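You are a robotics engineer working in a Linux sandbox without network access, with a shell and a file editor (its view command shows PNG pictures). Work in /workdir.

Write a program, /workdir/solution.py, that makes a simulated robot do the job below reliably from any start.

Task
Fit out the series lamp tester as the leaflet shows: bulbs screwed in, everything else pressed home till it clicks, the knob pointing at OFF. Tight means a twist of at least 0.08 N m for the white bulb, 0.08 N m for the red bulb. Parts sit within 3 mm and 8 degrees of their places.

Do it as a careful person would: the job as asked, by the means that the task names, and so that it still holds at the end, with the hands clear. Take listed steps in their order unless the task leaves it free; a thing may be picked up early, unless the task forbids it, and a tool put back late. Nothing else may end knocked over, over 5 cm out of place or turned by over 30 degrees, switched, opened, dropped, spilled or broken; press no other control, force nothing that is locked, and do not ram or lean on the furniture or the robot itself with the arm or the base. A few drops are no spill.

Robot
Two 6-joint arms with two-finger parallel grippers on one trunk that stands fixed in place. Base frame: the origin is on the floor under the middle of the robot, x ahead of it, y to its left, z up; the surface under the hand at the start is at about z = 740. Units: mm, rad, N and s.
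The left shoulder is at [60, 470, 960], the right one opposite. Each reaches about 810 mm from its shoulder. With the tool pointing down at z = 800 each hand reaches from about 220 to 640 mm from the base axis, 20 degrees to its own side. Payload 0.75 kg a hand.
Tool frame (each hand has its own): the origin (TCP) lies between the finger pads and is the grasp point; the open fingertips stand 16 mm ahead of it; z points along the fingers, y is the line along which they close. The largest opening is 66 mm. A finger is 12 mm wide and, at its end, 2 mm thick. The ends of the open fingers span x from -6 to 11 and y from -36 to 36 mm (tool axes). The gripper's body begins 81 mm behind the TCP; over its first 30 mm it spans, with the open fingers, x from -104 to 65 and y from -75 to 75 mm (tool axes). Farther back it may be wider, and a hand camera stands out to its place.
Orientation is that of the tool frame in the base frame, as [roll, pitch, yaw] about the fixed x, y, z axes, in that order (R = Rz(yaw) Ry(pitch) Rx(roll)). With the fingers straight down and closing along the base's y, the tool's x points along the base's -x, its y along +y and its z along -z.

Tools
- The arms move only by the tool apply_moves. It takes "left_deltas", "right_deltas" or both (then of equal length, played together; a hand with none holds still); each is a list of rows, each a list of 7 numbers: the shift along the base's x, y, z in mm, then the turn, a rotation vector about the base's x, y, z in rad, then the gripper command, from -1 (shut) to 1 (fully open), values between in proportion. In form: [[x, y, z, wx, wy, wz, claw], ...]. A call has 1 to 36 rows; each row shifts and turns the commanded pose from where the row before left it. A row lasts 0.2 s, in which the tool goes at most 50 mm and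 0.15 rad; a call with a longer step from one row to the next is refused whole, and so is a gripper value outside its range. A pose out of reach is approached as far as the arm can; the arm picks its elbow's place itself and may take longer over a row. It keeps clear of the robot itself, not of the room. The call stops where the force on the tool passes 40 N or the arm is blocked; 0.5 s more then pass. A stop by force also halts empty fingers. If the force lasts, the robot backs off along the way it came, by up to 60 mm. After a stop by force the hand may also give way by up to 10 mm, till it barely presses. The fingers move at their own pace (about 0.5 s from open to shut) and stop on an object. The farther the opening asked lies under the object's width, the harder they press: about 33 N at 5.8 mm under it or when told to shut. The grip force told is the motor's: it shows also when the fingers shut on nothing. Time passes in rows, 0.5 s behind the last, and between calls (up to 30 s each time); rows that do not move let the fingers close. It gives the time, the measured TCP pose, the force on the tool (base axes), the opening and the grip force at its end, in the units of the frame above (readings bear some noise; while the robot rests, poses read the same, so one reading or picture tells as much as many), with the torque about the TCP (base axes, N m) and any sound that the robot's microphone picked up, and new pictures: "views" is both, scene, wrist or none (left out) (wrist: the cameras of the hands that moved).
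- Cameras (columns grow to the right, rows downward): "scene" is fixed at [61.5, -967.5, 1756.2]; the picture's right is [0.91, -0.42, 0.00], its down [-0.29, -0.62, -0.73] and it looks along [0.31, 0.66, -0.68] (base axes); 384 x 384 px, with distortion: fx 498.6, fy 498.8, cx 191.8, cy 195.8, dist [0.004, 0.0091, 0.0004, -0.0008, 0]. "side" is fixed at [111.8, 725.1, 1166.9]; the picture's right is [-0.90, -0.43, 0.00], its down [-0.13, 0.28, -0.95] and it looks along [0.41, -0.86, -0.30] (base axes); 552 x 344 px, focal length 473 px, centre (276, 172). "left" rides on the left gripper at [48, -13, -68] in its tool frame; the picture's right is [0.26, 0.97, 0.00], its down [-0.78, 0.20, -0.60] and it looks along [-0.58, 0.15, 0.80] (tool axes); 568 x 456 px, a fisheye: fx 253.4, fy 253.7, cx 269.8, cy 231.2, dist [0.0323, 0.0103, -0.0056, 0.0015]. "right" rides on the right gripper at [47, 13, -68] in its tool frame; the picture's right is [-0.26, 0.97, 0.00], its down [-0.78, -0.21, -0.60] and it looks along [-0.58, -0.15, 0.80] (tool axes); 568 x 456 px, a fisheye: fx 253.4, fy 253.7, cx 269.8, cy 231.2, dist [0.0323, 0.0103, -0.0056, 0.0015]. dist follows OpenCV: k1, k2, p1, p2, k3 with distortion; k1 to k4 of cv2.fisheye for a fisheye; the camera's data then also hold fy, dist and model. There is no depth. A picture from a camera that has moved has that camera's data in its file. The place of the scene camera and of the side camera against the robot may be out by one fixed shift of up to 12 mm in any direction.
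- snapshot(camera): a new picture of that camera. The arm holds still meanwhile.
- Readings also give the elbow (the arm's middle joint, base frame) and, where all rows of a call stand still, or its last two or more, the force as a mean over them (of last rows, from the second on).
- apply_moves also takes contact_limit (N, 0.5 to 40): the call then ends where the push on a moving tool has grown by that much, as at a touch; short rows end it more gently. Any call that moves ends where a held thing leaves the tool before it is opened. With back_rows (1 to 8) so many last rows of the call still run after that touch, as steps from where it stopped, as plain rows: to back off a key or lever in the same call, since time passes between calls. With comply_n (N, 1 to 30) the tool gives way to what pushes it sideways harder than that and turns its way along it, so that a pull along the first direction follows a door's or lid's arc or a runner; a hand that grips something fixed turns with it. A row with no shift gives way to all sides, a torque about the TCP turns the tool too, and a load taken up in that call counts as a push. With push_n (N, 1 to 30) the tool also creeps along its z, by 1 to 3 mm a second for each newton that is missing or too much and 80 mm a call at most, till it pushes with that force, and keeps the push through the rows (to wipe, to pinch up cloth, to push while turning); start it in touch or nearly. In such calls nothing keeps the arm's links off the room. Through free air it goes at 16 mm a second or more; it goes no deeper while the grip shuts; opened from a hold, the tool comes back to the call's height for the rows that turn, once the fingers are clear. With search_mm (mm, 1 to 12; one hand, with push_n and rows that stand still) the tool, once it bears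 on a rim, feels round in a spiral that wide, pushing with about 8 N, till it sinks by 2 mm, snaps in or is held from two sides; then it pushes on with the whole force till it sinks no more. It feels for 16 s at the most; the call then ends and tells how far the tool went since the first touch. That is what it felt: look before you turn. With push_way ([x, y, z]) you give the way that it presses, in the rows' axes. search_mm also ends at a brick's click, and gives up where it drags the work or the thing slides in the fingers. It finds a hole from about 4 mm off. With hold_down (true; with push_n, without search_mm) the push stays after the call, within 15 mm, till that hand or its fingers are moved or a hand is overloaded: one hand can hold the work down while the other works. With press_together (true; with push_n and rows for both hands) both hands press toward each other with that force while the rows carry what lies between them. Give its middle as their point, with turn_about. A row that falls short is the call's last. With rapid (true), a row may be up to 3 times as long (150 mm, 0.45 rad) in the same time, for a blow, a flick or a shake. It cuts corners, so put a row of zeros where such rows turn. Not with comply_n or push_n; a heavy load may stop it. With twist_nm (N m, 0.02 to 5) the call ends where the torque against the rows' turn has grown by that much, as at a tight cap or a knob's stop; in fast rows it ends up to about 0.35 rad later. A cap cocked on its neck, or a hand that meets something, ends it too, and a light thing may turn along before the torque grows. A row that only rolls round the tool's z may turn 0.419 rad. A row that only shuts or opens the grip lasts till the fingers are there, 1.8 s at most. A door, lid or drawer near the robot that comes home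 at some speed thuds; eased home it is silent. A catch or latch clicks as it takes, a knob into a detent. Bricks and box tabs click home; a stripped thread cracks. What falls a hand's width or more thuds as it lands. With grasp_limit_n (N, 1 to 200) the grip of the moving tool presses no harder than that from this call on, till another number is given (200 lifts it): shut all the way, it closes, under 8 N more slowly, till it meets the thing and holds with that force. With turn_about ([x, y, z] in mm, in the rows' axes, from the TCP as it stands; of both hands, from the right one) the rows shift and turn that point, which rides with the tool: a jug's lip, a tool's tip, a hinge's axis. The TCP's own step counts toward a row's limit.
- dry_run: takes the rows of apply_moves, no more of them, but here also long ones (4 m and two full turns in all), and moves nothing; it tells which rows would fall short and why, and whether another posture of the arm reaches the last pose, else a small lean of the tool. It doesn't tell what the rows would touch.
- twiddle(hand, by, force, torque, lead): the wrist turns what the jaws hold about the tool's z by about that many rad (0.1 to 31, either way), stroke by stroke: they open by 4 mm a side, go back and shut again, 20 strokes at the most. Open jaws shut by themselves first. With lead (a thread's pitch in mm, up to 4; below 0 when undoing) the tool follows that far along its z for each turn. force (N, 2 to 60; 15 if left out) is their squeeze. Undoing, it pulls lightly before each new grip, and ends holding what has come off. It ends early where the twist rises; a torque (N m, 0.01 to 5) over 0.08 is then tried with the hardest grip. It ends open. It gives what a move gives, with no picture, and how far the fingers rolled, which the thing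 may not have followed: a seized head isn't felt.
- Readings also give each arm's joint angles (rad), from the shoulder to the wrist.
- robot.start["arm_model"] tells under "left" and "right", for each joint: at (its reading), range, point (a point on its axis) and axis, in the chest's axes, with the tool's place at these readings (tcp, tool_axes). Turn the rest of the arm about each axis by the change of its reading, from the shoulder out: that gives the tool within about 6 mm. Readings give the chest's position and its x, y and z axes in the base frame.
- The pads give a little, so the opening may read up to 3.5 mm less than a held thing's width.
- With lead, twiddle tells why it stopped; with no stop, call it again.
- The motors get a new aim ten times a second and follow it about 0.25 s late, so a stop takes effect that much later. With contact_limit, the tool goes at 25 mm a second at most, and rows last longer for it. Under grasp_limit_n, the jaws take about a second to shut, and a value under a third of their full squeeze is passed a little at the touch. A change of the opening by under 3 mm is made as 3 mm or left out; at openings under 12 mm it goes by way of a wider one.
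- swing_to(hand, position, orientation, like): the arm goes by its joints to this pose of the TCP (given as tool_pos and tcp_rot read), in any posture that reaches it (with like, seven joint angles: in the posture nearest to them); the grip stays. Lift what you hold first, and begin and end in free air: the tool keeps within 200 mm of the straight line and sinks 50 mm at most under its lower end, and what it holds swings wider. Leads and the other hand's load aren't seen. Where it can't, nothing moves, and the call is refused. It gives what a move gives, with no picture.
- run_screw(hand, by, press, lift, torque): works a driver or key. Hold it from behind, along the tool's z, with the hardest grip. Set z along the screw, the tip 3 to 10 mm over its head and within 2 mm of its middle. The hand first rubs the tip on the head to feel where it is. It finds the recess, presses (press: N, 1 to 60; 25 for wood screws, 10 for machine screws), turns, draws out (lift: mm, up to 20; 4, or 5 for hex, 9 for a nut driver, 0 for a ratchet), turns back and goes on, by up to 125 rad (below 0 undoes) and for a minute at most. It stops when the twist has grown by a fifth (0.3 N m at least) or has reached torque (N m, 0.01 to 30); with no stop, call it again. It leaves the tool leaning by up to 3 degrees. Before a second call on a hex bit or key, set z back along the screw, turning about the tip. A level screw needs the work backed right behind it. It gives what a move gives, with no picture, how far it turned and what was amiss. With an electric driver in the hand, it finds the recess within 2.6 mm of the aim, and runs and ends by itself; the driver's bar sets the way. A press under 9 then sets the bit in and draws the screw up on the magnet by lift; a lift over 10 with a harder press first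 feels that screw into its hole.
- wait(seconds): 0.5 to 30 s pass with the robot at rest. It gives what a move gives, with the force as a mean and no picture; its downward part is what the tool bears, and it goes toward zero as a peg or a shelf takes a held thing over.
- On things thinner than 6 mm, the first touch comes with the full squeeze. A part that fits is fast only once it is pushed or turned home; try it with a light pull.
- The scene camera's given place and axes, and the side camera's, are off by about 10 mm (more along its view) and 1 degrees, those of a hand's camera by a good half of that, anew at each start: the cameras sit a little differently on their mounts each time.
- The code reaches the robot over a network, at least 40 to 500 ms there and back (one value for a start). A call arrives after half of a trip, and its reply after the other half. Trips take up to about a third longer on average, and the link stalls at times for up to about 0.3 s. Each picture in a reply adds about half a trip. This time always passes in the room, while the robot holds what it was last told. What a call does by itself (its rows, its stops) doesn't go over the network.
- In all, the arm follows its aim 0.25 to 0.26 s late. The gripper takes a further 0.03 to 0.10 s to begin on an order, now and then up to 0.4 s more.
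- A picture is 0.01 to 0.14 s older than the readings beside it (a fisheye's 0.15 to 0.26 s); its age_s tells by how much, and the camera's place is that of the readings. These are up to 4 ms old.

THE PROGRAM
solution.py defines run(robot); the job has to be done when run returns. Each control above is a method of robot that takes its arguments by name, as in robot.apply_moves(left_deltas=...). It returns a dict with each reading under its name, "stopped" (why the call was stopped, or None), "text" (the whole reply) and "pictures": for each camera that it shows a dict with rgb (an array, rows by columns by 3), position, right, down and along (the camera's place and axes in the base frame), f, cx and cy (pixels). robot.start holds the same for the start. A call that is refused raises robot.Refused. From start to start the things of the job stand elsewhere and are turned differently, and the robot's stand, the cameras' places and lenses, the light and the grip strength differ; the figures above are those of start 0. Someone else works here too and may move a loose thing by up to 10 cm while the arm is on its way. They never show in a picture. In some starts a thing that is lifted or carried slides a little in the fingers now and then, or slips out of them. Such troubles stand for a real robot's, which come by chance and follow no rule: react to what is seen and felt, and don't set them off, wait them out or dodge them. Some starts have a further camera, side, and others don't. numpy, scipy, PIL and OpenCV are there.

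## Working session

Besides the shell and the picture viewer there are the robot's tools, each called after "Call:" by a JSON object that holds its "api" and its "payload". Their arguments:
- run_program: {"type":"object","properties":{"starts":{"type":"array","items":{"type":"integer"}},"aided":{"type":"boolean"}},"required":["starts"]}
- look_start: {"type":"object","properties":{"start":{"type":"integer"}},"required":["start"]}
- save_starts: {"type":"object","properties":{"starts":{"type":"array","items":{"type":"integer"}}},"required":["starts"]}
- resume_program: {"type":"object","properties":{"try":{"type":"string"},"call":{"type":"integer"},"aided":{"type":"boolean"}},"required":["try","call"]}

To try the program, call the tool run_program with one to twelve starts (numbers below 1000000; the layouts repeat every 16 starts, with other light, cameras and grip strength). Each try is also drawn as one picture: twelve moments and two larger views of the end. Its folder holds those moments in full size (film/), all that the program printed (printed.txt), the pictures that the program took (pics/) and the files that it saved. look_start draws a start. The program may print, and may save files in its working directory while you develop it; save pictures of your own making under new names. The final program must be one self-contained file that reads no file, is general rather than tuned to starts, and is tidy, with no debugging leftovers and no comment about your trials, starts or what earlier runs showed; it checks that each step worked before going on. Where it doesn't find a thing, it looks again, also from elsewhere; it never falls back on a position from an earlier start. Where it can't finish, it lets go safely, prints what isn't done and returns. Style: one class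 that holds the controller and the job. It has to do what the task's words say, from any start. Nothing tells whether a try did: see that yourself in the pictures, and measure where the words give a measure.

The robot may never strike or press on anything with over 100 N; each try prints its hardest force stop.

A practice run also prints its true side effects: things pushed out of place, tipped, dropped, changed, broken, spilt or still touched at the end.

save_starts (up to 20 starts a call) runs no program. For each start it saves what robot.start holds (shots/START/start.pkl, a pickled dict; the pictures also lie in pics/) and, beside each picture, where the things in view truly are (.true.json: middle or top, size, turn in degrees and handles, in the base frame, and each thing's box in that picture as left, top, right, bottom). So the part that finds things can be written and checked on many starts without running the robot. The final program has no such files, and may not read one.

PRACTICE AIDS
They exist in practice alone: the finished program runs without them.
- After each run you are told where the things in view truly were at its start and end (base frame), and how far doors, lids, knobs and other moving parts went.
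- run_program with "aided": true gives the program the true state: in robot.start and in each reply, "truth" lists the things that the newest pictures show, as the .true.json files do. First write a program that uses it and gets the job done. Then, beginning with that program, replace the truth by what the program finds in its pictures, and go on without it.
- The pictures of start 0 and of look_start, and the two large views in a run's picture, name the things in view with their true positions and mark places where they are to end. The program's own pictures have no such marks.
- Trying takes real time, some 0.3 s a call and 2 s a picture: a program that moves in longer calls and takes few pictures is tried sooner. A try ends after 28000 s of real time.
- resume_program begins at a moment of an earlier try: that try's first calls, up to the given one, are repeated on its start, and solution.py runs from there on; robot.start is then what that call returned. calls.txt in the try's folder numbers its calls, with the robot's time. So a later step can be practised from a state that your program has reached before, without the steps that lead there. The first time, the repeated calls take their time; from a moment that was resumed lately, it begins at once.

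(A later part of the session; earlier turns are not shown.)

```bash
cd /workdir; sed -n 620,1040p solution.py
```

```text
    a, b = tone[..., 0] - p[..., 0] - warmer, tone[..., 1] - p[..., 1] + warmer
    c, s = np.cos(p[..., 2]), np.sin(p[..., 2])
    hue = (((a * c + b * s) / p[..., 3]) ** 2 + ((b * c - a * s) / p[..., 4]) ** 2) / np.maximum(5.0 - light, 1) ** 2
    return hue + (np.maximum(p[..., 5] - light, 0) / 0.12) ** 2 + (np.maximum(light - p[..., 6], 0) / 0.1) ** 2


def likeness(tone, paint, slack=1.0):
    """How well tones suit a paint, from 0 to 1."""
    return 1 / (1 + (mismatch(tone, paint) / (12 * slack ** 2)) ** 2)


def density(tone, paint):
    """How likely tones are for a paint; china may also mirror a coloured light."""
    def matt(paint):
        p = PAINTS[paint]
        return 0.16 / (1 + mismatch(tone, paint) / 6) ** 4 / (p[..., 3] * p[..., 4] * (p[..., 6] - p[..., 5] + 0.3))

    return matt(paint) + (0.15 * (paint == CHINA) * matt(SHEEN) if np.any(paint == CHINA) else 0)


def sample(image, uv):
    flat = uv.reshape(-1, 2).astype(np.float32)
    n, depth = len(flat), image.shape[2:]
    grid = np.resize(flat, (n // 1024 + 1, 1024, 2))
    return cv2.remap(image, grid, None, cv2.INTER_LINEAR).reshape(-1, *depth)[:n].reshape(uv.shape[:-1] + depth)


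class View:
    """One picture of a hand's camera, with the camera's pose."""

    def __init__(self, rgb, lens, camera, fingers, gain):
        self.raw, self.lens, self.camera, self.fingers = rgb, lens, camera, fingers
        self.hidden = (cv2.dilate(fingers, np.ones((7, 7), np.uint8)) > 0) | lens.rim
        self.balance(gain)

    def balance(self, gain):
        self.image = np.uint16(cv2.GaussianBlur(self.raw * np.float32(64 * np.asarray(gain)), (0, 0), 0.6))

    @property
    def eye(self):
        return self.camera[:3, 3]

    def project(self, P):
        return self.lens.project((P - self.eye) @ self.camera[:3, :3])

    def rays(self, uv):
        return self.lens.rays(uv) @ self.camera[:3, :3].T

    def sees(self, uv):
        u, v = np.round(uv[..., 0]).astype(int), np.round(uv[..., 1]).astype(int)
        ok = (u >= 0) & (u < self.lens.width) & (v >= 0) & (v < self.lens.height)
        ok[ok] = ~self.hidden[v[ok], u[ok]]
        return ok

    def colours(self, uv):
        return sample(self.image, uv) / np.float32(64)

    def cast(self, things, uv):
        """Depth, thing, piece and paint behind each pixel; `things` lists (solid, pose)."""
        rays = self.rays(uv)
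        depth, (thing, piece, paint) = np.full(len(uv), np.inf), np.full((3, len(uv)), -1)
        for k, (solid, T) in enumerate(things):
            d, i, p = solid.cast((self.eye - T[:3, 3]) @ T[:3, :3], rays @ T[:3, :3])
            first = d < depth
            depth[first], thing[first], piece[first], paint[first] = d[first], k, i[first], p[first]
        return depth, thing, piece, paint

    def normals(self, P, ways):
        uv = self.project(P)
        return uv, unit(self.project(P + 0.01 * ways) - uv)[:, ::-1] * [1, -1]

    def edges(self, things, reach, spacing=3.0, slack=1.0):
        """Find the outline of the first of `things` near where it should be; the others may hide it."""
        solid, T = things[0]
        P, ways, owner = solid.outline((self.eye - T[:3, 3]) @ T[:3, :3], spacing / self.lens.f[0])
        P = apply(T, P)
        uv, normal = self.normals(P, ways @ T[:3, :3].T)
        ok = self.sees(uv)
        P, uv, normal, owner = P[ok], uv[ok], normal[ok], owner[ok]
        _, thing, piece, paint = self.cast(things, np.r_[uv - 0.7 * normal, uv + 0.7 * normal])
        own, paint = ((thing == 0) & (piece == np.tile(owner, 2))).reshape(2, -1), paint.reshape(2, -1)
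        ok = own.any(0) & ((paint[0] != paint[1]) | (thing.reshape(2, -1) != 0).any(0))
        flip = ~own[0]
        normal[flip], paint[:, flip] = -normal[flip], paint[::-1, flip]
        return Edges(self, P[ok], uv[ok], normal[ok], paint[0, ok], paint[1, ok], reach, slack)


class Edges:
    """Model points and, across each, the places in the picture that look like its edge."""

    def __init__(self, view, P, uv, normal, inner, outer, reach, slack):
        self.P, self.uv, self.normal, self.inner, self.outer, self.view = P, uv, normal, inner, outer, view
        t = np.arange(-reach - 3, reach + 4)
        line = uv[:, None] + t[:, None] * normal[:, None]
        along = normal[:, None, ::-1] * [0.6, -0.6]
        c = (view.colours(line + along) + view.colours(line - along)) / 2
        slope = np.linalg.norm(c[:, 2:] - c[:, :-2], axis=-1)[:, 1:-1]
        before, here, after = slope[:, :-2], slope[:, 1:-1], slope[:, 2:]
        a, b = c[:, 1:-5], c[:, 5:-1]
        step = np.linalg.norm(b - a, axis=-1) / (np.linalg.norm(a + b, axis=-1) / 2 + 30)
        seen = view.sees(line)
        i, j = np.nonzero((here >= before) & (here > after) & (step > 0.06) & seen[:, 1:-5] & seen[:, 5:-1])
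        a, b = tones(a[i, j]), tones(b[i, j])
        suits = likeness(a, inner[i], slack)
        beyond = np.where(outer[i] >= 0, likeness(b, outer[i], slack), 0.8)
        beyond *= np.clip(1.3 - likeness(b, inner[i], slack) / (suits + 0.02), 0.1, 1)
        score = np.zeros(here.shape)
        score[i, j] = np.clip(step[i, j] / 0.25, 0, 1) * np.sqrt(suits * beyond)
        shift = (before - after) / np.minimum(2 * (before - 2 * here + after), -1e-6)
        best = np.argsort(-score, 1)[:, :3]
        self.score = np.take_along_axis(score, best, 1)
        self.offset = np.take_along_axis(t[3:-3] + np.clip(shift, -0.5, 0.5), best, 1)

    def jacobian(self, pivot):
        g = np.stack([((self.view.project(self.P + 0.01 * e) - self.uv) * self.normal).sum(1) for e in np.eye(3)], 1) * 100
        return np.c_[g, np.cross(self.P - pivot, g)]


def agreement(offset, score, moved, scale):
    """For each model point: its best edge's weight and offset, were the point moved so."""
    w = score / (1 + ((offset - moved[..., None]) / scale) ** 2) ** 2
    best = w.argmax(-1)[..., None]
    return np.take_along_axis(w, best, -1)[..., 0], np.take_along_axis(np.broadcast_to(offset, w.shape), best, -1)[..., 0]


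def align(edge_sets, pivot, prior, pull, scales, start=None):
    """The nudge about `pivot` that lays model edges on seen ones, held toward `pull` by the weights `prior`.

    Also gives the information from the edges alone and the share of them that was found."""
    J = np.concatenate([e.jacobian(pivot) for e in edge_sets])
    offset, score = (np.concatenate([getattr(e, name) for e in edge_sets]) for name in ("offset", "score"))
    x = np.zeros(6) if start is None else start
    for scale in scales:
        w, target = agreement(offset, score, J @ x, scale)
        w = w / (4 * scale ** 2)
        H = J.T @ (J * w[:, None])
        x = np.linalg.solve(H + prior, J.T @ (w * target) + prior @ pull)
    return x, H, agreement(offset, score, J @ x, 1.5)[0].sum() / (len(J) + 5)


def weights(shift, angle):
    """Information of a pose known to so many mm and rad."""
    return np.diag(np.r_[np.ones(3) / np.square(shift), np.ones(3) / np.square(angle)])


def moved(T, pivot, x):
    return shifted(turned_about(T, pivot, x[3:]), x[:3])


def locate_camera(view, things, landmarks, shift, angle):
    """Correct the view's camera by so many of the first `things`, from a pose good to about `shift` and `angle`."""
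    guess, prior = view.camera, weights(shift, angle)
    reach = int(np.clip(3 * view.lens.f[0] * np.hypot(angle, shift / 200), 4, 36))
    slack = 1.0 if reach < 10 else 1.6
    while True:
        sets = [view.edges(things[k:] + things[:k], reach, 3.0 if reach < 10 else 7.0, slack) for k in range(landmarks)]
        count, start = sum(len(edges.P) for edges in sets), None
        if count < 30:
            view.camera = guess
            return np.zeros((6, 6)), 0.0
        if reach > 12:
            turns = np.stack(combinations(*[np.linspace(-1, 1, 15) * reach / view.lens.f[0]] * 3), -1)
            few = slice(None, None, count // 250 + 1)
            votes = sum(agreement(e.offset[few], e.score[few], turns @ e.jacobian(view.eye)[few, 3:].T, reach / 6)[0].sum(1) for e in sets)
            start = np.r_[0, 0, 0, turns[votes.argmax()]]
        scales = np.geomspace(reach / 3.5, max(reach / 12, 0.6), 10)
        x, H, found = align(sets, view.eye, prior, difference(view.camera, guess), scales, start)
        view.camera = nudged(view.camera, -x)
        if reach <= 3:
            return H, found
        reach = max(3, reach // 3)


def locate_mount(lens, mount, shots):
    """The camera's pose on the hand, from (picture, opening) pairs that show the fingers against something light."""
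    given = mount
    for reach in (48, 32, 16, 8, 4, 3):
        sets = []
        for rgb, gap in shots:
            view = View(rgb, lens, mount, np.zeros(rgb.shape[:2], np.uint8), 1.0)
            mask = finger_mask(lens, mount, gap)
            P, ways = finger_edges(gap)
            uv, normal = view.normals(P, ways)
            ok = view.sees(uv + 4 * normal) & view.sees(uv - 4 * normal)
            P, uv, normal = P[ok], uv[ok], normal[ok]
            a, b = (mask[tuple(np.round(uv + s * normal).astype(int).T[::-1])] for s in (-1.6, 1.6))
            normal[b > a] *= -1
            ok = a != b
            sets.append(Edges(view, P[ok], uv[ok], normal[ok], np.full(ok.sum(), BLACK), np.full(ok.sum(), -1), reach, 2.0))
        x, _, found = align(sets, mount[:3, 3], weights(6, 0.015), difference(mount, given), np.geomspace(reach, reach / 6, 10))
        mount = nudged(mount, -x)
    return mount, found


def plan_view(view, solid, height):
    """The rough pose of the bench in a view whose camera is given in the robot's frame, and how well it matches."""
    cell, paints = 4.0, (CREAM, CREAM, RED, BLUE, GREEN, YELLOW, BOARD)
    x, y = np.meshgrid(np.arange(50, 1100, cell), np.arange(-750, 750, cell), indexing="ij")
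    uv = view.project(np.stack([x, y, np.full_like(x, height + PLATE)], -1))
    tone, seen = tones(view.colours(uv)), view.sees(uv)
    maps = [cv2.GaussianBlur(np.float32(likeness(tone, paint, 1.5) * seen), (0, 0), 1.5) for paint in paints]
    u, v = combinations(*[np.arange(-50, 51) * cell] * 2)
    best = 0.0, None
    for yaw in np.radians(np.arange(-32, 33, 4)):
        top = solid.cast(np.array([0, 0, 1e5]), unit(np.c_[u, v, np.full_like(u, PLATE - 1e5)] @ rot_z(yaw)))[2].reshape(101, 101)
        score = 0
        for paint, seen_paint in zip(paints, maps):
            mask = top == paint
            template = np.float32(mask / max(mask.sum(), 1) - ~mask / (~mask).sum())
            score = score + np.sqrt(cv2.filter2D(seen_paint, -1, template, borderType=cv2.BORDER_CONSTANT).clip(0)) / len(paints)
        k = score.argmax()
        if score.flat[k] > best[0]:
            best = score.flat[k], pose(rot_z(yaw), [x.flat[k], y.flat[k], height])
    return best


def white_balance(view, things, casts):
    """Balance the view by the plate and the board in it; `casts` gathers the camera's colour cast over its pictures."""
    uv = view.lens.pixels[::8, ::8].reshape(-1, 2)
    uv = uv[view.sees(uv)]
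    paint, colours, exposures = view.cast(things, uv)[3], sample(view.raw, uv), []
    for which, wanted in ((CREAM, [215, 202, 167]), (BOARD, [132, 108, 73])):
        if (paint == which).sum() > 80:
            seen = np.median(colours[paint == which], 0)
            gain = np.log(wanted / np.maximum(seen, 1))
            exposures.append(gain[1])
            if seen.max() < 235:
                casts.append(gain - gain[1])
    gain = np.exp(np.median(casts or [np.zeros(3)], 0) + np.clip(np.mean(exposures or [0]), -0.3, 0.3))
    view.balance(gain)
    return gain


# ---------------------------------------------------------------- finding the parts

def backdrop(tone, behind):
    """How well tones suit what lies behind them: a paint of the bench, or the table (below 0)."""
    bare = np.maximum(density(tone, TABLE), density(tone, MAT))
    return np.where(behind < 0, bare, np.max([density(tone, BOARD), density(tone, WOOD), density(tone, behind)], 0))


def floor_height(x, y):
    """The height of the table, the job board or the tester's plate."""
    return np.where((np.abs(x) < 105) & (np.abs(y) < 165), PLATE, BOARD_TOP * ((np.abs(x) < 125) & (np.abs(y) < 360)))


class Part:
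    """A part where it was last seen or left; `socket` is its place once it is fitted."""

    def __init__(self, kind, T):
        self.kind, self.socket, self.inspected = kind, None, False
        self.put(T)

    def put(self, T):
        self.pose, self.middle, self.thing, self.patches = T, T[:3, 3], (self.kind.solid, T), None

    def overlaps(self, other):
        points = np.r_[self.kind.skin, self.kind.skin / 3]
        return other.kind.solid.distance(apply(inv(other.pose) @ self.pose, points)).min() < -4


class Clues:
    """For a view at half its size: which pixels show a paint that the bench and the table don't account for."""

    def __init__(self, view, bench):
        self.view, self.tone = view, tones(view.image[::2, ::2] / np.float32(64))
        down = -view.rays(view.lens.pixels[::2, ::2])[..., 2]
        self.footprint = np.float32((2 * (view.eye[2] - 20) / view.lens.f[0] / np.maximum(down, 0.05)) ** 2)
        self.blind, self.maps = view.hidden[::2, ::2] | (down < 0.2), {}
        depth, _, _, paint = view.cast([(bench, np.eye(4))], view.lens.pixels[::4, ::4].reshape(-1, 2))
        size = view.hidden[::4, ::4].shape
        self.depth, paint = np.float32(depth.reshape(size).clip(0, 5000)), paint.reshape(size).repeat(2, 0).repeat(2, 1)
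        self.ground = np.zeros(paint.shape, np.float32)
        for p in np.unique(paint):
            near = cv2.dilate(np.uint8(paint == p), np.ones((5, 5), np.uint8)) > 0
            self.ground[near] = np.maximum(self.ground[near], (1 + (p >= 0)) * backdrop(self.tone[near], p))
        plain = np.uint8(((self.ground > 1.5) | (backdrop(self.tone, BOARD) > 1.5) | (paint >= 0)) & ~self.blind)
        patches = cv2.connectedComponents(cv2.morphologyEx(plain, cv2.MORPH_OPEN, np.ones((3, 3), np.uint8)))[1]
        near_bench = np.bincount(patches.ravel(), paint.ravel() >= 0) > 20
        self.plain = np.float32(np.where(patches > 0, (near_bench | (np.bincount(patches.ravel()) > 2500))[patches], -1))

    def of(self, paint):
        """From -1, against the paint, to 1; patches too large for a part count little."""
        if paint not in self.maps:
            own = density(self.tone, paint)
            values = np.float32((own - self.ground - 0.1) / (own + self.ground + 0.1) * ~self.blind)
            patches = cv2.connectedComponents(cv2.erode(np.uint8(values > 0), np.ones((3, 3), np.uint8)))[1]
            large = np.bincount(patches.ravel(), self.footprint.ravel()) > 4500
            large = cv2.dilate(np.uint8(large[patches] & (patches > 0)), np.ones((5, 5), np.uint8)) > 0
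            self.maps[paint] = np.minimum(values, np.where(large, np.float32(0.3), np.float32(1)))
        return self.maps[paint]

    def shows(self, P, slack):
        uv = self.view.project(P)
        return self.view.sees(uv) & (sample(self.depth, uv / 4) > np.linalg.norm(P - self.view.eye, axis=-1) - slack)

    def explain(self, part):
        """Take the pixels of a known part out of the search."""
        hull = cv2.convexHull(np.int32(self.view.project(apply(part.pose, part.kind.skin)) / 2 + 0.5))
        self.blind = cv2.fillConvexPoly(np.uint8(self.blind), hull, 1) > 0
        for values in self.maps.values():
            values[self.blind] = 0


def spots(clues, kind, area, count):
    """The places in an area (x and y ranges) where the views agree on a patch of the kind's paint and size."""
    cell = 4.0
    x, y = np.meshgrid(np.arange(*area[0], cell), np.arange(*area[1], cell), indexing="ij")
    radius, thin = kind.size / cell, -kind.solid.pieces[0].distance(np.zeros(3))
    layers = np.stack([np.stack([x, y, floor_height(x, y) + thin + lift], -1) for lift in (0, 13, 28)]).astype(np.float32)
    total, weight = np.zeros((2,) + layers.shape[:3], np.float32)
    for clue in clues:
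        w = clue.shows(layers, 8) * (250 / np.linalg.norm(layers - clue.view.eye, axis=-1)) ** 2
        total += w * sample(clue.of(kind.paint), clue.view.project(layers) / 2)
        weight += w
    votes = np.maximum(total / (weight + 0.3) + 0.5, 0)
    score = ndimage.gaussian_filter(votes, (0, 0.3 * radius, 0.3 * radius)) - ndimage.gaussian_filter(votes, (0, 1.1 * radius, 1.1 * radius))
    best = score.max(0)
    i, j = np.nonzero((best == ndimage.maximum_filter(best, int(1.3 * radius) | 1)) & (best > 0.12))
    order = np.argsort(-best[i, j])[:count]
    return layers[score.argmax(0)[i, j], i, j][order].astype(float)


def witnesses(clues, point, count):
    """The few views that show a point best, from ways that differ."""
    clues = [clue for clue in clues if clue.shows(point + 8 * np.r_[np.eye(3), -np.eye(3)], 25).sum() >= 5]
    chosen = []
    while clues and len(chosen) < count:
        def cost(clue):
            way = clue.view.eye - point
            apart = min([angle_between(way, other.view.eye - point) for other in chosen] + [0.6])
            return np.linalg.norm(way) / (0.4 + apart)
        chosen.append(min(clues, key=cost))
        clues.remove(chosen[-1])
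    return chosen


class Silhouettes:
    """The patches of a kind's paints about a spot, their rims stressed, cut from several views for a pinhole camera that faces the spot."""

    HALF = 80

    def __init__(self, clues, kind, spot):
        self.kind, self.cuts = kind, []
        a, b = np.meshgrid(*[np.arange(-self.HALF, self.HALF + 1.0)] * 2)
        for clue in clues:
            facing = pose(frame(spot - clue.view.eye, EX), clue.view.eye)
            f = np.linalg.norm(spot - clue.view.eye)
            uv = clue.view.project(apply(facing, np.stack([a, b, np.full_like(a, f)], -1))) / 2
            matrix = np.array([[f, 0, self.HALF], [0, f, self.HALF], [0, 0, 1]]) @ inv(facing)[:3]
            maps = {paint: sample(clue.of(paint), uv) for paint in set(kind.dot_paints)}
            maps = {paint: values - 0.75 * cv2.GaussianBlur(values, (0, 0), 0.2 * kind.size) for paint, values in maps.items()}
            self.cuts.append((clue.view.eye, np.float32(matrix), maps))

    def cover(self, poses):
        """For each pose: the share of the part's silhouettes that shows its paints, less the share that doesn't."""
        kind, poses, total = self.kind, np.float32(poses), 0
        for eye, matrix, maps in self.cuts:
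            way = np.einsum("ni,nij->nj", np.float32(unit(eye - poses[:, :3, 3])), poses[:, :3, :3])
            rows = (matrix @ poses).transpose(1, 0, 2).reshape(-1, 4)
            for paint, values in maps.items():
                own = kind.dot_paints == paint
                u, v, w = (rows @ kind.dots[own].T).reshape(3, len(poses), -1)
                facing = np.maximum(way @ kind.normals[own].T, 0)
                total = total + (cv2.remap(values, u / w, v / w, cv2.INTER_LINEAR) * facing).sum(1)
        return 4 * total / len(self.cuts) / len(kind.dots)

    def search(self, spot, space):
        """For each side that the part may have uppermost: the pose about the spot that covers the patches best."""
        random, sides = np.random.default_rng(1), len(self.kind.rests)
        turns = Rotation.from_rotvec(random.normal(size=(sides * 400, 3)) * 0.2).as_matrix().reshape(sides, 400, 3, 3)
        turns = turns @ rot_z(around(400)) @ self.kind.rests[:, None]
        strays = random.normal(size=(sides, 400, 3)) * (2 + 0.3 * self.kind.size * random.random((sides, 400, 1)) ** 2)
        poses = pose(turns, spot + strays - turns @ self.kind.dots[:, :3].mean(0) * random.random((sides, 400, 1)))
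        for count, spread in zip(np.geomspace(12, 1.1, 14).astype(int), np.geomspace(1.0, 0.1, 14)):
            flat = poses.reshape(-1, 4, 4)
            scores = (self.cover(flat) - unrest(self.kind, flat, space)).reshape(poses.shape[:-2])
            if poses.ndim == 5:
                poses, scores = np.take_along_axis(poses, scores.argmax(2)[..., None, None, None], 2)[:, :, 0], scores.max(2)
            best = np.take_along_axis(poses, np.argsort(-scores, 1)[:, :count, None, None], 1)[:, :, None]
            steps = random.normal(size=(sides, count, 60 // count + 5, 6)) * spread
            steps[..., 0, :], steps[..., 1::3, :3], steps[..., 2::3, 3:] = 0, 0, 0
            turns = Rotation.from_rotvec(0.25 * steps[..., 3:].reshape(-1, 3)).as_matrix().reshape(sides, count, -1, 3, 3)
            poses = pose(turns @ best[..., :3, :3], best[..., :3, 3] + 3.5 * steps[..., :3])
        order = np.argsort(-scores.max(1))
        return best[order, 0, 0], scores.max(1)[order]


def unrest(kind, poses, space):
    """How unlikely these poses are for a part at rest: sunk into something, afloat or askew."""
    gap = space.clearance(poses, kind.dots[::2, :3])
    x, y, z = np.abs(poses[:, 2, :3]).T
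    level = np.maximum(z, np.hypot(x, y) if kind.round else np.maximum(x, y))
    return 0.04 * np.maximum(-gap - 1.5, 0) + 0.02 * np.clip(gap - 2.5, 0, 5) + 0.15 * np.arccos(np.minimum(level, 1))


def fine_pose(views, solid, T, others, reaches=(6, 4, 3), prior=weights(5, 0.2), slack=1.0):
    """Lay a thing's outline on the edges in the views; also gives the share of it that was found."""
    guess = T
    for reach in reaches:
        edges = [view.edges([(solid, T)] + others, reach, 2.0 + reach / 6, slack) for view in views]
        x, _, found = align(edges, T[:3, 3], prior, difference(guess, T), np.geomspace(reach / 2.5, max(reach / 8, 0.6), 6))
        T = nudged(T, x)
    return T, found


def pixels_about(view, middle, reach, count):
    """The pixels in sight of a square grid that faces the camera, and the grid's step in mm."""
    a, b = combinations(*[np.linspace(-reach, reach, count)] * 2)
    uv = view.project(middle + np.c_[a, b, 0 * a] @ frame(middle - view.eye, EX).T)
    return uv[view.sees(uv)], 2 * reach / (count - 1)


def resemblance(views, kind, poses, others, on_table=True):
    """For each pose: how well the part, drawn there, accounts for the pixels that it would cover, from -1 to 1."""
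    total, area = np.zeros((2, len(poses)))
    for view in views:
        uv, _ = pixels_about(view, poses[0, :3, 3], kind.size, 50)
        tone = tones(view.colours(uv))
        behind, _, _, paint = view.cast(others, uv)
        ground = backdrop(tone, paint) + 0.1
```

```bash
cd /workdir; sed -n 1040,1480p solution.py
```

```text
        ground = backdrop(tone, paint) + 0.1
        for k, T in enumerate(poses):
            depth, _, _, paint = view.cast([(kind.solid, T)], uv)
            on = (depth < behind + 3) & (paint >= 0)
            own = density(tone[on], paint[on])
            total[k] += ((own - ground[on]) / (own + ground[on]) if on_table else 2 * likeness(tone[on], paint[on], 2.0) - 1).sum()
            area[k] += on.sum()
    return total / (area.mean() + 20)


def marking(view, kind, poses, others):
    """For each pose: how plainly the part's mark shows where it then would (1 and more is plain; below 0 it is missing)."""
    mark, middles = kind.mark, apply(poses, kind.mark.points.mean(0))
    uv = view.project(apply(poses, np.r_[mark.points, mark.beside]))
    seen = view.sees(uv).all(1) & (view.cast(others, view.project(middles))[0] > np.linalg.norm(middles - view.eye, axis=1) - 3)
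    facing = (poses[:, :3, :3] @ kind.telling * unit(view.eye - middles)).sum(1)
    on, beside = np.split(tones(view.colours(uv)) @ mark.mix, [len(mark.points)], 1)
    value = np.median(on, 1) - (np.median(beside, 1) if beside.size else 0)
    return seen * np.maximum(facing - 0.15, 0) * (value - mark.least) / mark.plain


def prongs(view, kind, poses, others):
    """The same for the part's pins or blades, which may glint in any shade."""
    uv, cell = pixels_about(view, poses[0, :3, 3], kind.size, 70)
    tone, (behind, _, _, paint) = tones(view.colours(uv)), view.cast(others, uv)
    body = view.cast([(Solid(kind.solid.pieces[:1]), poses[0])], uv)[0] < behind + 3
    ground, totals = density(tone, kind.paint) + ~body * backdrop(tone, paint), []
    for T in poses:
        depth, _, piece, paint = view.cast([(kind.solid, T)], uv)
        on = (depth < behind + 3) & (piece > 0)
        own = density(tone[on], paint[on]) + 0.1
        totals.append(((own - ground[on]) / (own + ground[on])).sum())
    return np.array(totals) * cell ** 2 / 60


def twin_scores(views, kind, T, others):
    """For each twin of a pose: how plainly the views show the part lying that way round."""
    return sum((marking if kind.mark else prongs)(view, kind, T @ kind.twins, others) for view in views)


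def true_twin(views, kind, T, others):
    """The pose turned the way round that the part lies."""
    if len(kind.twins) == 1:
        return T
    scores = twin_scores(views, kind, T, others)
    return T @ kind.twins[scores.argmax()] if scores.max() > scores[0] + 0.3 else T


def aimed(views, kind, T):
    """The pose of a knob, turned to the run of its pointer's bright line in the views that face it."""
    along, across = np.meshgrid(np.arange(4, 13.1), np.arange(-4, 4.1, 0.25), indexing="ij")
    slopes, trusts = [0.0], [1.0]
    for view in views if kind.turnable else ():
        uv = view.project(apply(T, np.stack([along, across, 0 * along + kind.top], -1)))
        if view.sees(uv).all() and unit(view.eye - T[:3, 3]) @ T[:3, 2] > 0.4:
            light = view.colours(uv).sum(-1)
            bright = np.maximum(light - (light.max(1) + light.min(1))[:, None] / 2, 0) + 1e-6
            line, (scatter,), *_ = np.polyfit(along[:, 0], (bright * across).sum(1) / bright.sum(1), 1, full=True)
            slopes.append(line[0])
            trusts.append(1 / (0.1 + scatter) ** 2)
    return T @ pose(rot_z(np.average(slopes, weights=trusts)))


def telling_ways(views, kind, T, others):
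    """While the views leave in doubt which way round a part lies: the ways from which that would show."""
    if len(kind.twins) == 1:
        return []
    scores = twin_scores(views, kind, T, others)
    rival = np.where(np.trace(kind.twins, axis1=1, axis2=2) < 3.8, scores, -np.inf).argmax()
    ways = (T @ kind.twins[[0, rival]])[:, :3, :3] @ kind.telling
    return [way for way in ways if scores[0] - scores[rival] < 1 and way[2] > -0.7]


def shows_prongs(views, kind, T, others):
    """Whether a part shows its pins or blades, if it has any and they are in the open."""
    sunk = any(np.linalg.norm(T[:3, 3] - place[:3, 3]) < 12 for place in kind.holders + kind.sockets)
    return kind.round or sunk or twin_scores(views, kind, T, others)[0] > 0.4


def size_up(clues, kind, spot, others, space, guesses=(), shakes=0):
    """The pose of a part of this kind near a spot, and how sure it is that there is one.

    The best poses are shaken up to so many times, to see whether they settle in a better place."""
    clues = witnesses(clues, spot, 4)
    if len(clues) < 2:
        return None, 0.0
    views, random = [clue.view for clue in clues], np.random.default_rng(2)

    def settled(T, reaches, loose=True):
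        T, _ = fine_pose(views, kind.solid, T, others, reaches, weights(5, 0.4))
        T, found = fine_pose(views, kind.solid, true_twin(views, kind, T, others), others, (4, 3))
        like = (resemblance(views, kind, T[None], others) - loose * unrest(kind, T[None], space))[0]
        small = max(sample(clue.of(kind.paint), clue.view.project(apply(T, kind.dots[:, :3] / 2)) / 2).max() for clue in clues)
        return T, 2 * found ** 2 * np.sqrt(max(like, 0) * max(small, floor_height(*T[:2, 3]) == PLATE))

    poses, scores = Silhouettes(clues, kind, spot).search(spot, space)
    tries = [settled(T, (5,)) for T in [*poses[scores > max(0.05, scores[0] - 0.15)][:4], *guesses]]
    tries += [settled(T, (5,), False) for T in kind.holders + kind.sockets if np.linalg.norm(T[:2, 3] - spot[:2]) < 20]
    if not tries:
        return None, 0.0
    for k in range(shakes):
        tries.sort(key=score_of, reverse=True)
        if not 0 < tries[0][1] < 0.7:
            break
        T = tries[k % 4 // 2 % len(tries)][0] @ random.choice(kind.twins)
        T = nudged(T, np.r_[0, 0, 0, random.normal(size=3) * 5 / kind.size])
        tries.append(settled(pose(rot_z(1.2 * k) @ kind.rests[0], tries[0][0][:3, 3]) if k % 2 else T, (8, 5)))
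    T, sure = max(tries, key=score_of)
    return true_twin(views, kind, T, others), sure


def find_parts(clues, wanted, area, others, space):
    """The parts of the `wanted` kinds (a list, with repeats) that the views surely show in an area, and the doubtful ones."""
    parts, doubtful, wanted = [], [], list(wanted)
    for paint in (GREEN, BLUE, YELLOW, RED, ORANGE, CHINA, BAKELITE):
        sightings = []
        for kind in {kind.name: kind for kind in wanted if kind.paint == paint}.values():
            for rank, spot in enumerate(spots(clues, kind, area, 6 + 2 * wanted.count(kind))):
                T, sure = size_up(clues, kind, spot, others, space)
                sightings.append((Part(kind, at(*spot) if T is None else T), sure + 0.05 / (2 + rank)))
        for part, sure in sorted(sightings, key=score_of, reverse=True):
            if part.kind not in wanted or any(part.overlaps(other) for other in parts):
                continue
            if sure < 0.2:
                doubtful.append((part, sure))
                continue
            wanted.remove(part.kind)
            parts.append(part)
            for clue in clues:
                clue.explain(part)
    return parts, [part for part, _ in sorted(doubtful, key=score_of, reverse=True)]


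def held_pose(view, kind, tool, holds, others, doubt):
    """The pose of a part between the jaws: near one of the likely `holds`, unless it shows clearly better where it may have slid."""
    axes = np.kron(np.eye(2), tool[:3, :3])

    def settled(T, reaches, doubt):
        prior = axes @ weights(np.array([1, 0.5, 1]) * doubt, np.array([0.015, 0.04, 0.015]) * doubt) @ axes.T
        T, found = fine_pose([view], kind.solid, T, others, reaches, prior, 2.0)
        return T, found * (1 + resemblance([view], kind, T[None], others, False)[0]) / 2

    found = [settled(tool @ hold, reaches, doubt) for hold in holds for reaches in ((8, 4, 3), (20, 10, 5, 3))]
    found = [(T, 1.2 * score + 0.06 - 0.01 * min(k, 3)) for k, (T, score) in enumerate(found)]
    x, z, tilt = combinations(*[np.arange(-10, 10.1, 1.25)] * 2, (-0.05, 0, 0.05))
    slides = np.c_[x, 0 * x, z, 0 * x, tilt, 0 * x] @ axes.T
    for tilt in np.arange(-4, 5) * 0.15:
        T = tool @ turned_about(holds[0], PADS, tilt * EY)
        edges = view.edges([(kind.solid, T)] + others, 32, 6.0, 2.0)
        votes = agreement(edges.offset, edges.score, slides @ edges.jacobian(T[:3, 3]).T, 3.5)[0].sum(1)
        T, score = settled(nudged(T, slides[(votes * (1 - 0.01 * np.hypot(x, z))).argmax()]), (5, 3), 1.5)
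        slip = difference(T, tool @ holds[0])
        unseen = abs(slip[:3] @ unit(T[:3, 3] - view.eye))
        found.append((T, (score > 0.2) * score / (1 + 0.01 * np.linalg.norm(slip[:3]) + 0.03 * unseen + 0.25 * np.linalg.norm(slip[3:]))))
    poses, scores = map(np.array, zip(*found))
    return poses[(scores + 0.5 * resemblance([view], kind, poses, others)).argmax()]


class Space:
    """The distance to the nearest thing, up to FAR, on a grid over the table."""

    CELL, FAR, CORNER, SHAPE = 2.0, 24.0, np.array([-340.0, -560.0, 0.0]), np.array([320, 560, 82])

    def __init__(self, grid=None):
        heights = np.minimum(np.arange(self.SHAPE[2]) * self.CELL, self.FAR)
        self.grid = np.broadcast_to((4 * heights).astype(np.int8), self.SHAPE).copy() if grid is None else grid.copy()

    @classmethod
    def patches(cls, solid, T):
        """The distances round each piece of a thing, with their places in the grid."""
        patches = []
        for piece in solid.pieces:
            skin = apply(T, piece.skin(max(piece.reach / 3, 2.0)))
            low, high = (np.clip((corner - cls.CORNER) / cls.CELL, 0, cls.SHAPE).astype(int)
                         for corner in (skin.min(0) - cls.FAR, skin.max(0) + cls.FAR + 2 * cls.CELL))
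            values = np.zeros(high - low, np.int8)
            cells = (np.indices((1, *values.shape[1:])).reshape(3, -1).T + low) * cls.CELL + cls.CORNER
            for i, layer in enumerate(values):
                distance = piece.distance(apply(inv(T), cells + i * cls.CELL * EX))
                layer.flat = np.round(4 * distance.clip(-cls.FAR, cls.FAR))
            patches.append((tuple(map(slice, low, high)), values))
        return patches

    def add(self, patches):
        for place, values in patches:
            np.minimum(self.grid[place], values, out=self.grid[place])
        return self

    def distance(self, P):
        cells = (P - self.CORNER.astype(P.dtype)) / P.dtype.type(self.CELL)
        x, y = (np.clip(cells[..., k] + 0.5, 0, self.SHAPE[k] - 1).astype(np.int32) for k in (0, 1))
        z = np.clip(cells[..., 2], 0, self.SHAPE[2] - 1.001)
        index, share = (x * self.SHAPE[1] + y) * self.SHAPE[2] + z.astype(np.int32), z % 1
        return np.minimum((self.grid.take(index) * (1 - share) + self.grid.take(index + 1) * share) / 4, P[..., 2])

    def clearance(self, poses, points, needs=0.0):
        """For each pose: by how much the points clear everything, beyond what each needs."""
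        chunks = np.array_split(poses.astype(np.float32), len(poses) * len(points) // 100000 + 1)
        return np.concatenate([(self.distance(apply(T, points.astype(np.float32))) - needs).min(1) for T in chunks])


class Heaps:
    """Whatever else stands or lies on the table. Views from above leave its height open, so there are two coarse
    grids of distances: to all that it may fill, and to a mound on its footprint."""

    CELL, CORNER, SHAPE = 7.0, np.array([-280.0, -644.0, 3.5]), np.array([100, 185, 44])
    X, Y = np.indices(SHAPE[:2]) * CELL + CORNER[:2, None, None]
    LEVELS = CORNER[2] + np.arange(SHAPE[2]) * CELL

    def __init__(self, heights, slopes=(3.5, 1.3)):
        inward = self.CELL * ndimage.distance_transform_edt(heights > 0)
        self.most, self.least = (self.field(self.LEVELS < np.minimum(heights, 5 + slope * inward)[..., None]) for slope in slopes)

    @classmethod
    def unseen(cls):
        """A cautious guess, for the time before the table has been looked over."""
        return cls(np.maximum(np.clip(1.5 * (cls.X - 110), 0, 280), np.clip(2 * (np.abs(cls.Y) - 340), 0, 150)) + 50 * (cls.X > -270), (9, 9))

    @classmethod
    def carved(cls, clues):
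        """All that no view shows the bare table or the bench behind."""
        standing, heights = floor_height(cls.X, cls.Y) < PLATE, np.zeros_like(cls.X)
        for z in cls.LEVELS[cls.LEVELS > BOARD_TOP]:
            P = np.c_[cls.X[standing], cls.Y[standing], np.full(standing.sum(), z)]
            plain, other = np.zeros((2, len(P)))
            for clue in clues if len(P) else []:
                uv = clue.view.project(P) / 2
                shown = sample(clue.plain, uv) * (clue.shows(P, 12) & (sample(np.uint8(clue.blind), uv) == 0))
                plain, other = plain + (shown > 0.5), other + (shown < -0.5)
            standing[standing] = (other > 2.5 * plain) | (plain == 0) & (heights[standing] > 0)
            heights[standing] = z + 1
        return cls(ndimage.grey_closing(ndimage.grey_opening(heights, 3), 7))

    def field(self, filled):
        filled[-1, -1, 0] = True
        outside, inside = (np.float32(ndimage.distance_transform_edt(cells)) for cells in (~filled, filled))
        return self.CELL * np.where(filled, 0.5 - inside, outside - 0.5)

    def clearance(self, poses, points):
        """For each pose: the points' least distances from the heaps at their largest and at their smallest."""
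        found = []
        for T in np.array_split(np.float32(poses), len(poses) * len(points) // 100000 + 1):
            cells = ((apply(T, np.float32(points)) - self.CORNER) / self.CELL + 0.5).astype(int)
            cells = np.ravel_multi_index(np.moveaxis(cells, -1, 0), self.SHAPE, mode="clip")
            found.append([grid.ravel()[cells].min(1) for grid in (self.most, self.least)])
        return np.concatenate(found, 1)


class Arm:
    """What is known of one arm: where its tool truly is, in the bench's frame, for given readings.

    The state is filtered from sightings of the bench: the base's pose, the joints' zeros, the tool's seat, the joints' scales."""

    SPREAD = np.r_[15, 15, 10, 0.01, 0.01, 0.03, [0.03] * 6, 0.7, 0.7, 1.0, [0.005] * 3, [0.003] * 6]
    REST = np.array([0, 0.4, 1.2, 0, 1.0, 0])

    def __init__(self, name, start):
        self.name, self.side = name, 1 if name == "left" else -1
        self.chain = Chain(start["arm_model"][name], np.array(start["chest position"]))
        picture = start["pictures"][name]
        self.lens, self.gain, self.casts = Lens(picture), np.ones(3), []
        self.mount = self.given_mount = inv(read_pose(start, name)) @ camera_pose(picture)
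        self.aim, self.way, self.opening = read_pose(start, name), np.zeros(6), 66.0
        self.body, self.masks = body_points(self.side), {}
        self.load, self.hold, self.rival_holds, self.width, self.origin = None, None, [], 0.0, None
        self.anchor(at(-500, 0, -TABLE_HEIGHT))

    def anchor(self, base):
        """Begin afresh from a rough pose of the robot's base in the bench's frame."""
        self.rough, self.state, self.doubt, self.last = base, np.zeros(24), np.diag(self.SPREAD ** 2), self.REST

    def loosen(self):
        self.doubt = self.doubt + np.diag(np.r_[1, 1, 0, 0, 0, 0.006 ** 2, np.zeros(18)])

    def frames(self, state):
        return moved(self.rough, np.zeros(3), state[:6]), nudged(np.eye(4), state[12:18])

    def true_posture(self, reading, state=None):
        state = self.state if state is None else state
        return reading + state[6:12] + state[18:] * (reading - self.REST)

    def read_posture(self, q):
        return self.REST + (q - self.REST - self.state[6:12]) / (1 + self.state[18:])

    def tool(self, q, state=None):
        base, seat = self.frames(self.state if state is None else state)
        return base @ self.chain.forward(q) @ seat

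    def posture(self, T):
        base, seat = self.frames(self.state)
        return self.chain.inverse(inv(base) @ T @ inv(seat))

    def margin(self, q):
        return self.chain.margin(self.read_posture(q))

    def camera(self, reading, state):
        """The camera's pose at these joint readings, and its slopes by the state."""
        poses = [self.tool(self.true_posture(reading, s), s) @ self.mount for s in state + np.r_[np.zeros((1, 24)), 1e-5 * np.eye(24)]]
        return poses[0], np.stack([difference(T, poses[0]) for T in poses[1:]], 1) * 1e5

    def expect(self, reading):
        """Where the camera should be, and the covariance of that."""
        travel = np.abs(reading - self.last).sum()
        self.doubt = self.doubt + np.diag(np.r_[[0.002] * 2, np.zeros(4), [2e-7 * travel] * 6, np.zeros(12)])
        self.last = reading
        T, J = self.camera(reading, self.state)
        return T, J @ self.doubt @ J.T

    def learn(self, reading, camera, information):
        noise = 4 * np.linalg.inv(information + weights(50, 0.3)) + np.linalg.inv(weights(0.2, 0.001))
        state = self.state
        for _ in range(3):
            T, J = self.camera(reading, state)
            K = self.doubt @ J.T @ np.linalg.inv(J @ self.doubt @ J.T + noise)
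            state = self.state + K @ (difference(camera, T) + J @ (state - self.state))
        self.state, self.doubt = state, self.doubt - K @ J @ self.doubt
        self.doubt = (self.doubt + self.doubt.T) / 2

    def fingers(self, gap):
        if round(gap) not in self.masks:
            self.masks[round(gap)] = finger_mask(self.lens, self.mount, round(gap))
        return self.masks[round(gap)]


def read_pose(reply, name):
    return pose(Rotation.from_euler("xyz", reply[name + "_tcp_rot"]).as_matrix(), reply[name + "_tool_pos"])


def camera_pose(picture):
    R = np.c_[picture["right"], picture["down"], picture["along"]]
    return pose(Rotation.from_matrix(R).as_matrix(), picture["position"])


# ---------------------------------------------------------------- planning grips

ROOM_TO_TAKE, ROOM_TO_LEAVE = 13.0, 8.0
ANYHOW = 6.0


class Grips:
    """The ways to hold a kind of part: the tool's poses in the part's frame, the widths held and the drawbacks.

    The jaws may come askew to flat or straight sides, which turn to them as they shut: `skews` are such poses of the tool."""

    def __init__(self, kind):
        poses, widths, drawbacks = [], [], []
        for axis, points in kind.pinches:
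            line = np.arange(0, 40, 0.1)
            width = round(2 * line[(kind.solid.distance(points[0] + line[:, None] * axis) > 0).argmax()])
            pitch, flip, depth, k = combinations(around(48 if len(points) > 8 else 24), (-1, 1), (12, 7), np.arange(len(points)))
            R = frame(axis, EZ) @ rot_z(pitch) @ rot_x(flip * np.pi / 2)
            T = pose(R, points[k] - TIP[0] * R[..., 0] - depth[:, None] * R[..., 2])
            skin = apply(inv(T), kind.skin)
            play = np.min([finger_distance(skin, min(width + room, 66)) for room in (3, ROOM_TO_TAKE)], (0, 2))
            free = play > -1.5
            drawback = (0.015 * depth + 0.012 * np.hypot(*points[k, :2].T) + 0.002 * np.abs(points[k, 2])
                        + 0.3 * (width > 50) + 0.3 * abs(axis[2]) + 0.4 * np.maximum(1 - play, 0))
            poses.append(T[free])
            widths.append(np.full(free.sum(), width))
            drawbacks.append(drawback[free])
        self.poses, self.widths, self.drawbacks = map(np.concatenate, (poses, widths, drawbacks))
        tilt, yaw = combinations((0, -0.25, 0.25), (0, -0.33, 0.33)) if not kind.thread else np.zeros((2, 1))
        self.skews, self.skew_costs = at(*PADS) @ pose(rot_x(tilt) @ rot_z(yaw)) @ at(*-PADS), 2 * np.hypot(1.3 * tilt, yaw)

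    def shun(self, grip):
        """Make a grip that has failed, and those like it, dearer."""
        self.drawbacks = self.drawbacks + 0.6 * (np.einsum("nij,ij->n", self.poses[:, :3, :3], self.poses[grip, :3, :3]) > 2.9)


def way_up(tool):
    """The steepest way for the open hand to leave what lies between its fingers."""
    return unit(EZ - tool[:3, 1] * tool[2, 1])


def hand_points(arm, width, room, thin=1):
    """Points on a hand that closes on, or opens from, this width, and the clearance that each of them needs."""
    points = np.r_[finger_points(min(width + room, 66)), finger_points(width)[:160:2], arm.body][::thin]
    return points, np.interp(-points[:, 2], [-12, 10, 80], [0.3, 1.5, 6.0])


def hardship(arm, tools, width, room, space, heaps, thin=1, slack=0.0):
    """For each pose of the tool: how awkward it is to bring the hand there from above; infinite where it can't be.

    With slack, the fingers may graze things by so many mm, at a price."""
    cost = np.full(len(tools), np.inf)
    points, needs = hand_points(arm, width, room, thin)
    few = points[(points @ np.random.default_rng(0).normal(size=(3, 60))).argmax(0)]
    ok = np.flatnonzero((np.float32(tools[:, 2]) @ np.float32(np.c_[few, np.ones(len(few))].T)).min(1) > -slack)
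    margin = arm.margin(arm.posture(tools[ok])) + 0.02 * slack
    ok, margin = ok[margin > 0], margin[margin > 0]
    margin = np.minimum(margin, arm.margin(arm.posture(shifted(tools[ok], 45 * EZ))) + 0.08 + 0.02 * slack)
    clear = space.clearance(tools[ok], points, needs)
    most, least = heaps.clearance(tools[ok], points[::2])
    cost[ok] = (2.0 * np.maximum(0.2 + 0.02 * slack - margin, 0) + 0.12 * np.maximum(3 - clear, 0) + 0.6 * np.maximum(-clear, 0)
                + 0.012 * np.clip(10 - most, 0, 40) + 0.06 * np.maximum(4 - least, 0) + 0.15 * (1 + tools[ok, 2, 2]) + 0.8 * np.abs(tools[ok, 2, 1]))
    cost[ok[(clear < -slack) | (margin < 0) | (least < -25)]] = np.inf
    return cost


def site_costs(arms, kind, grips, sites, room, space, heaps, thin=1, slack=0.0, skew=np.eye(4)):
    """By site, arm and grip: the least hardship over the part's like turns, and the turn that gives it."""
    costs = np.full((len(sites), len(arms), len(grips.poses), len(kind.spins)), np.inf, np.float32)
    for width in np.unique(grips.widths):
        chosen = grips.widths == width
        held = kind.spins @ (grips.poses[chosen, None] @ skew)
        for k in range(0, len(sites), 12):
            tools = sites[k:k + 12, None, None] @ held
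            level = np.abs(tools[..., 2, 1]) < (0.75 if thin == 1 else 0.1)
            for a, arm in enumerate(arms):
                cost = np.full(level.shape, np.inf)
                cost[level] = hardship(arm, tools[level], width, room, space, heaps, thin, slack)
                costs[k:k + 12, a, chosen] = cost
    return costs.min(-1), costs.argmin(-1)


def first_move(start, spare, goal, drawbacks, aside=False):
    """The cheapest way from the start to the goal over spare sites (at least one, if `aside`), given costs by (site,) arm and grip.

    Gives the arm and the grip of its first move, and the costs of the whole way by where that move ends:
    at a spare site, at the goal or, failing those, with the part put down anyhow."""
    ends, values = np.r_[spare, goal[None], np.zeros_like(goal)[None]], np.r_[np.full(len(spare), ANYHOW), 0, ANYHOW]
    for _ in range(3):
        onward = (ends + values[:, None, None]).min(0) + drawbacks + 1.0
        values[:-2] = np.minimum((spare + onward).min((1, 2)), ANYHOW)
    values[-2] = np.inf if aside else 0
    totals = ends + values[:, None, None] + start + drawbacks + 1.0
    _, arm, grip = np.unravel_index(totals.argmin(), totals.shape)
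    return arm, grip, totals[:, arm, grip]


class Plan(NamedTuple):
    """The next move of a part: the cost of its whole way, the grip's number, the tool's pose in the part's frame
    once the jaws are shut and its skew before, and the sites to which the part may go, the best first."""

    cost: float
    arm: Arm
    grip: int
    held: np.ndarray
    skew: np.ndarray
    sites: list
```

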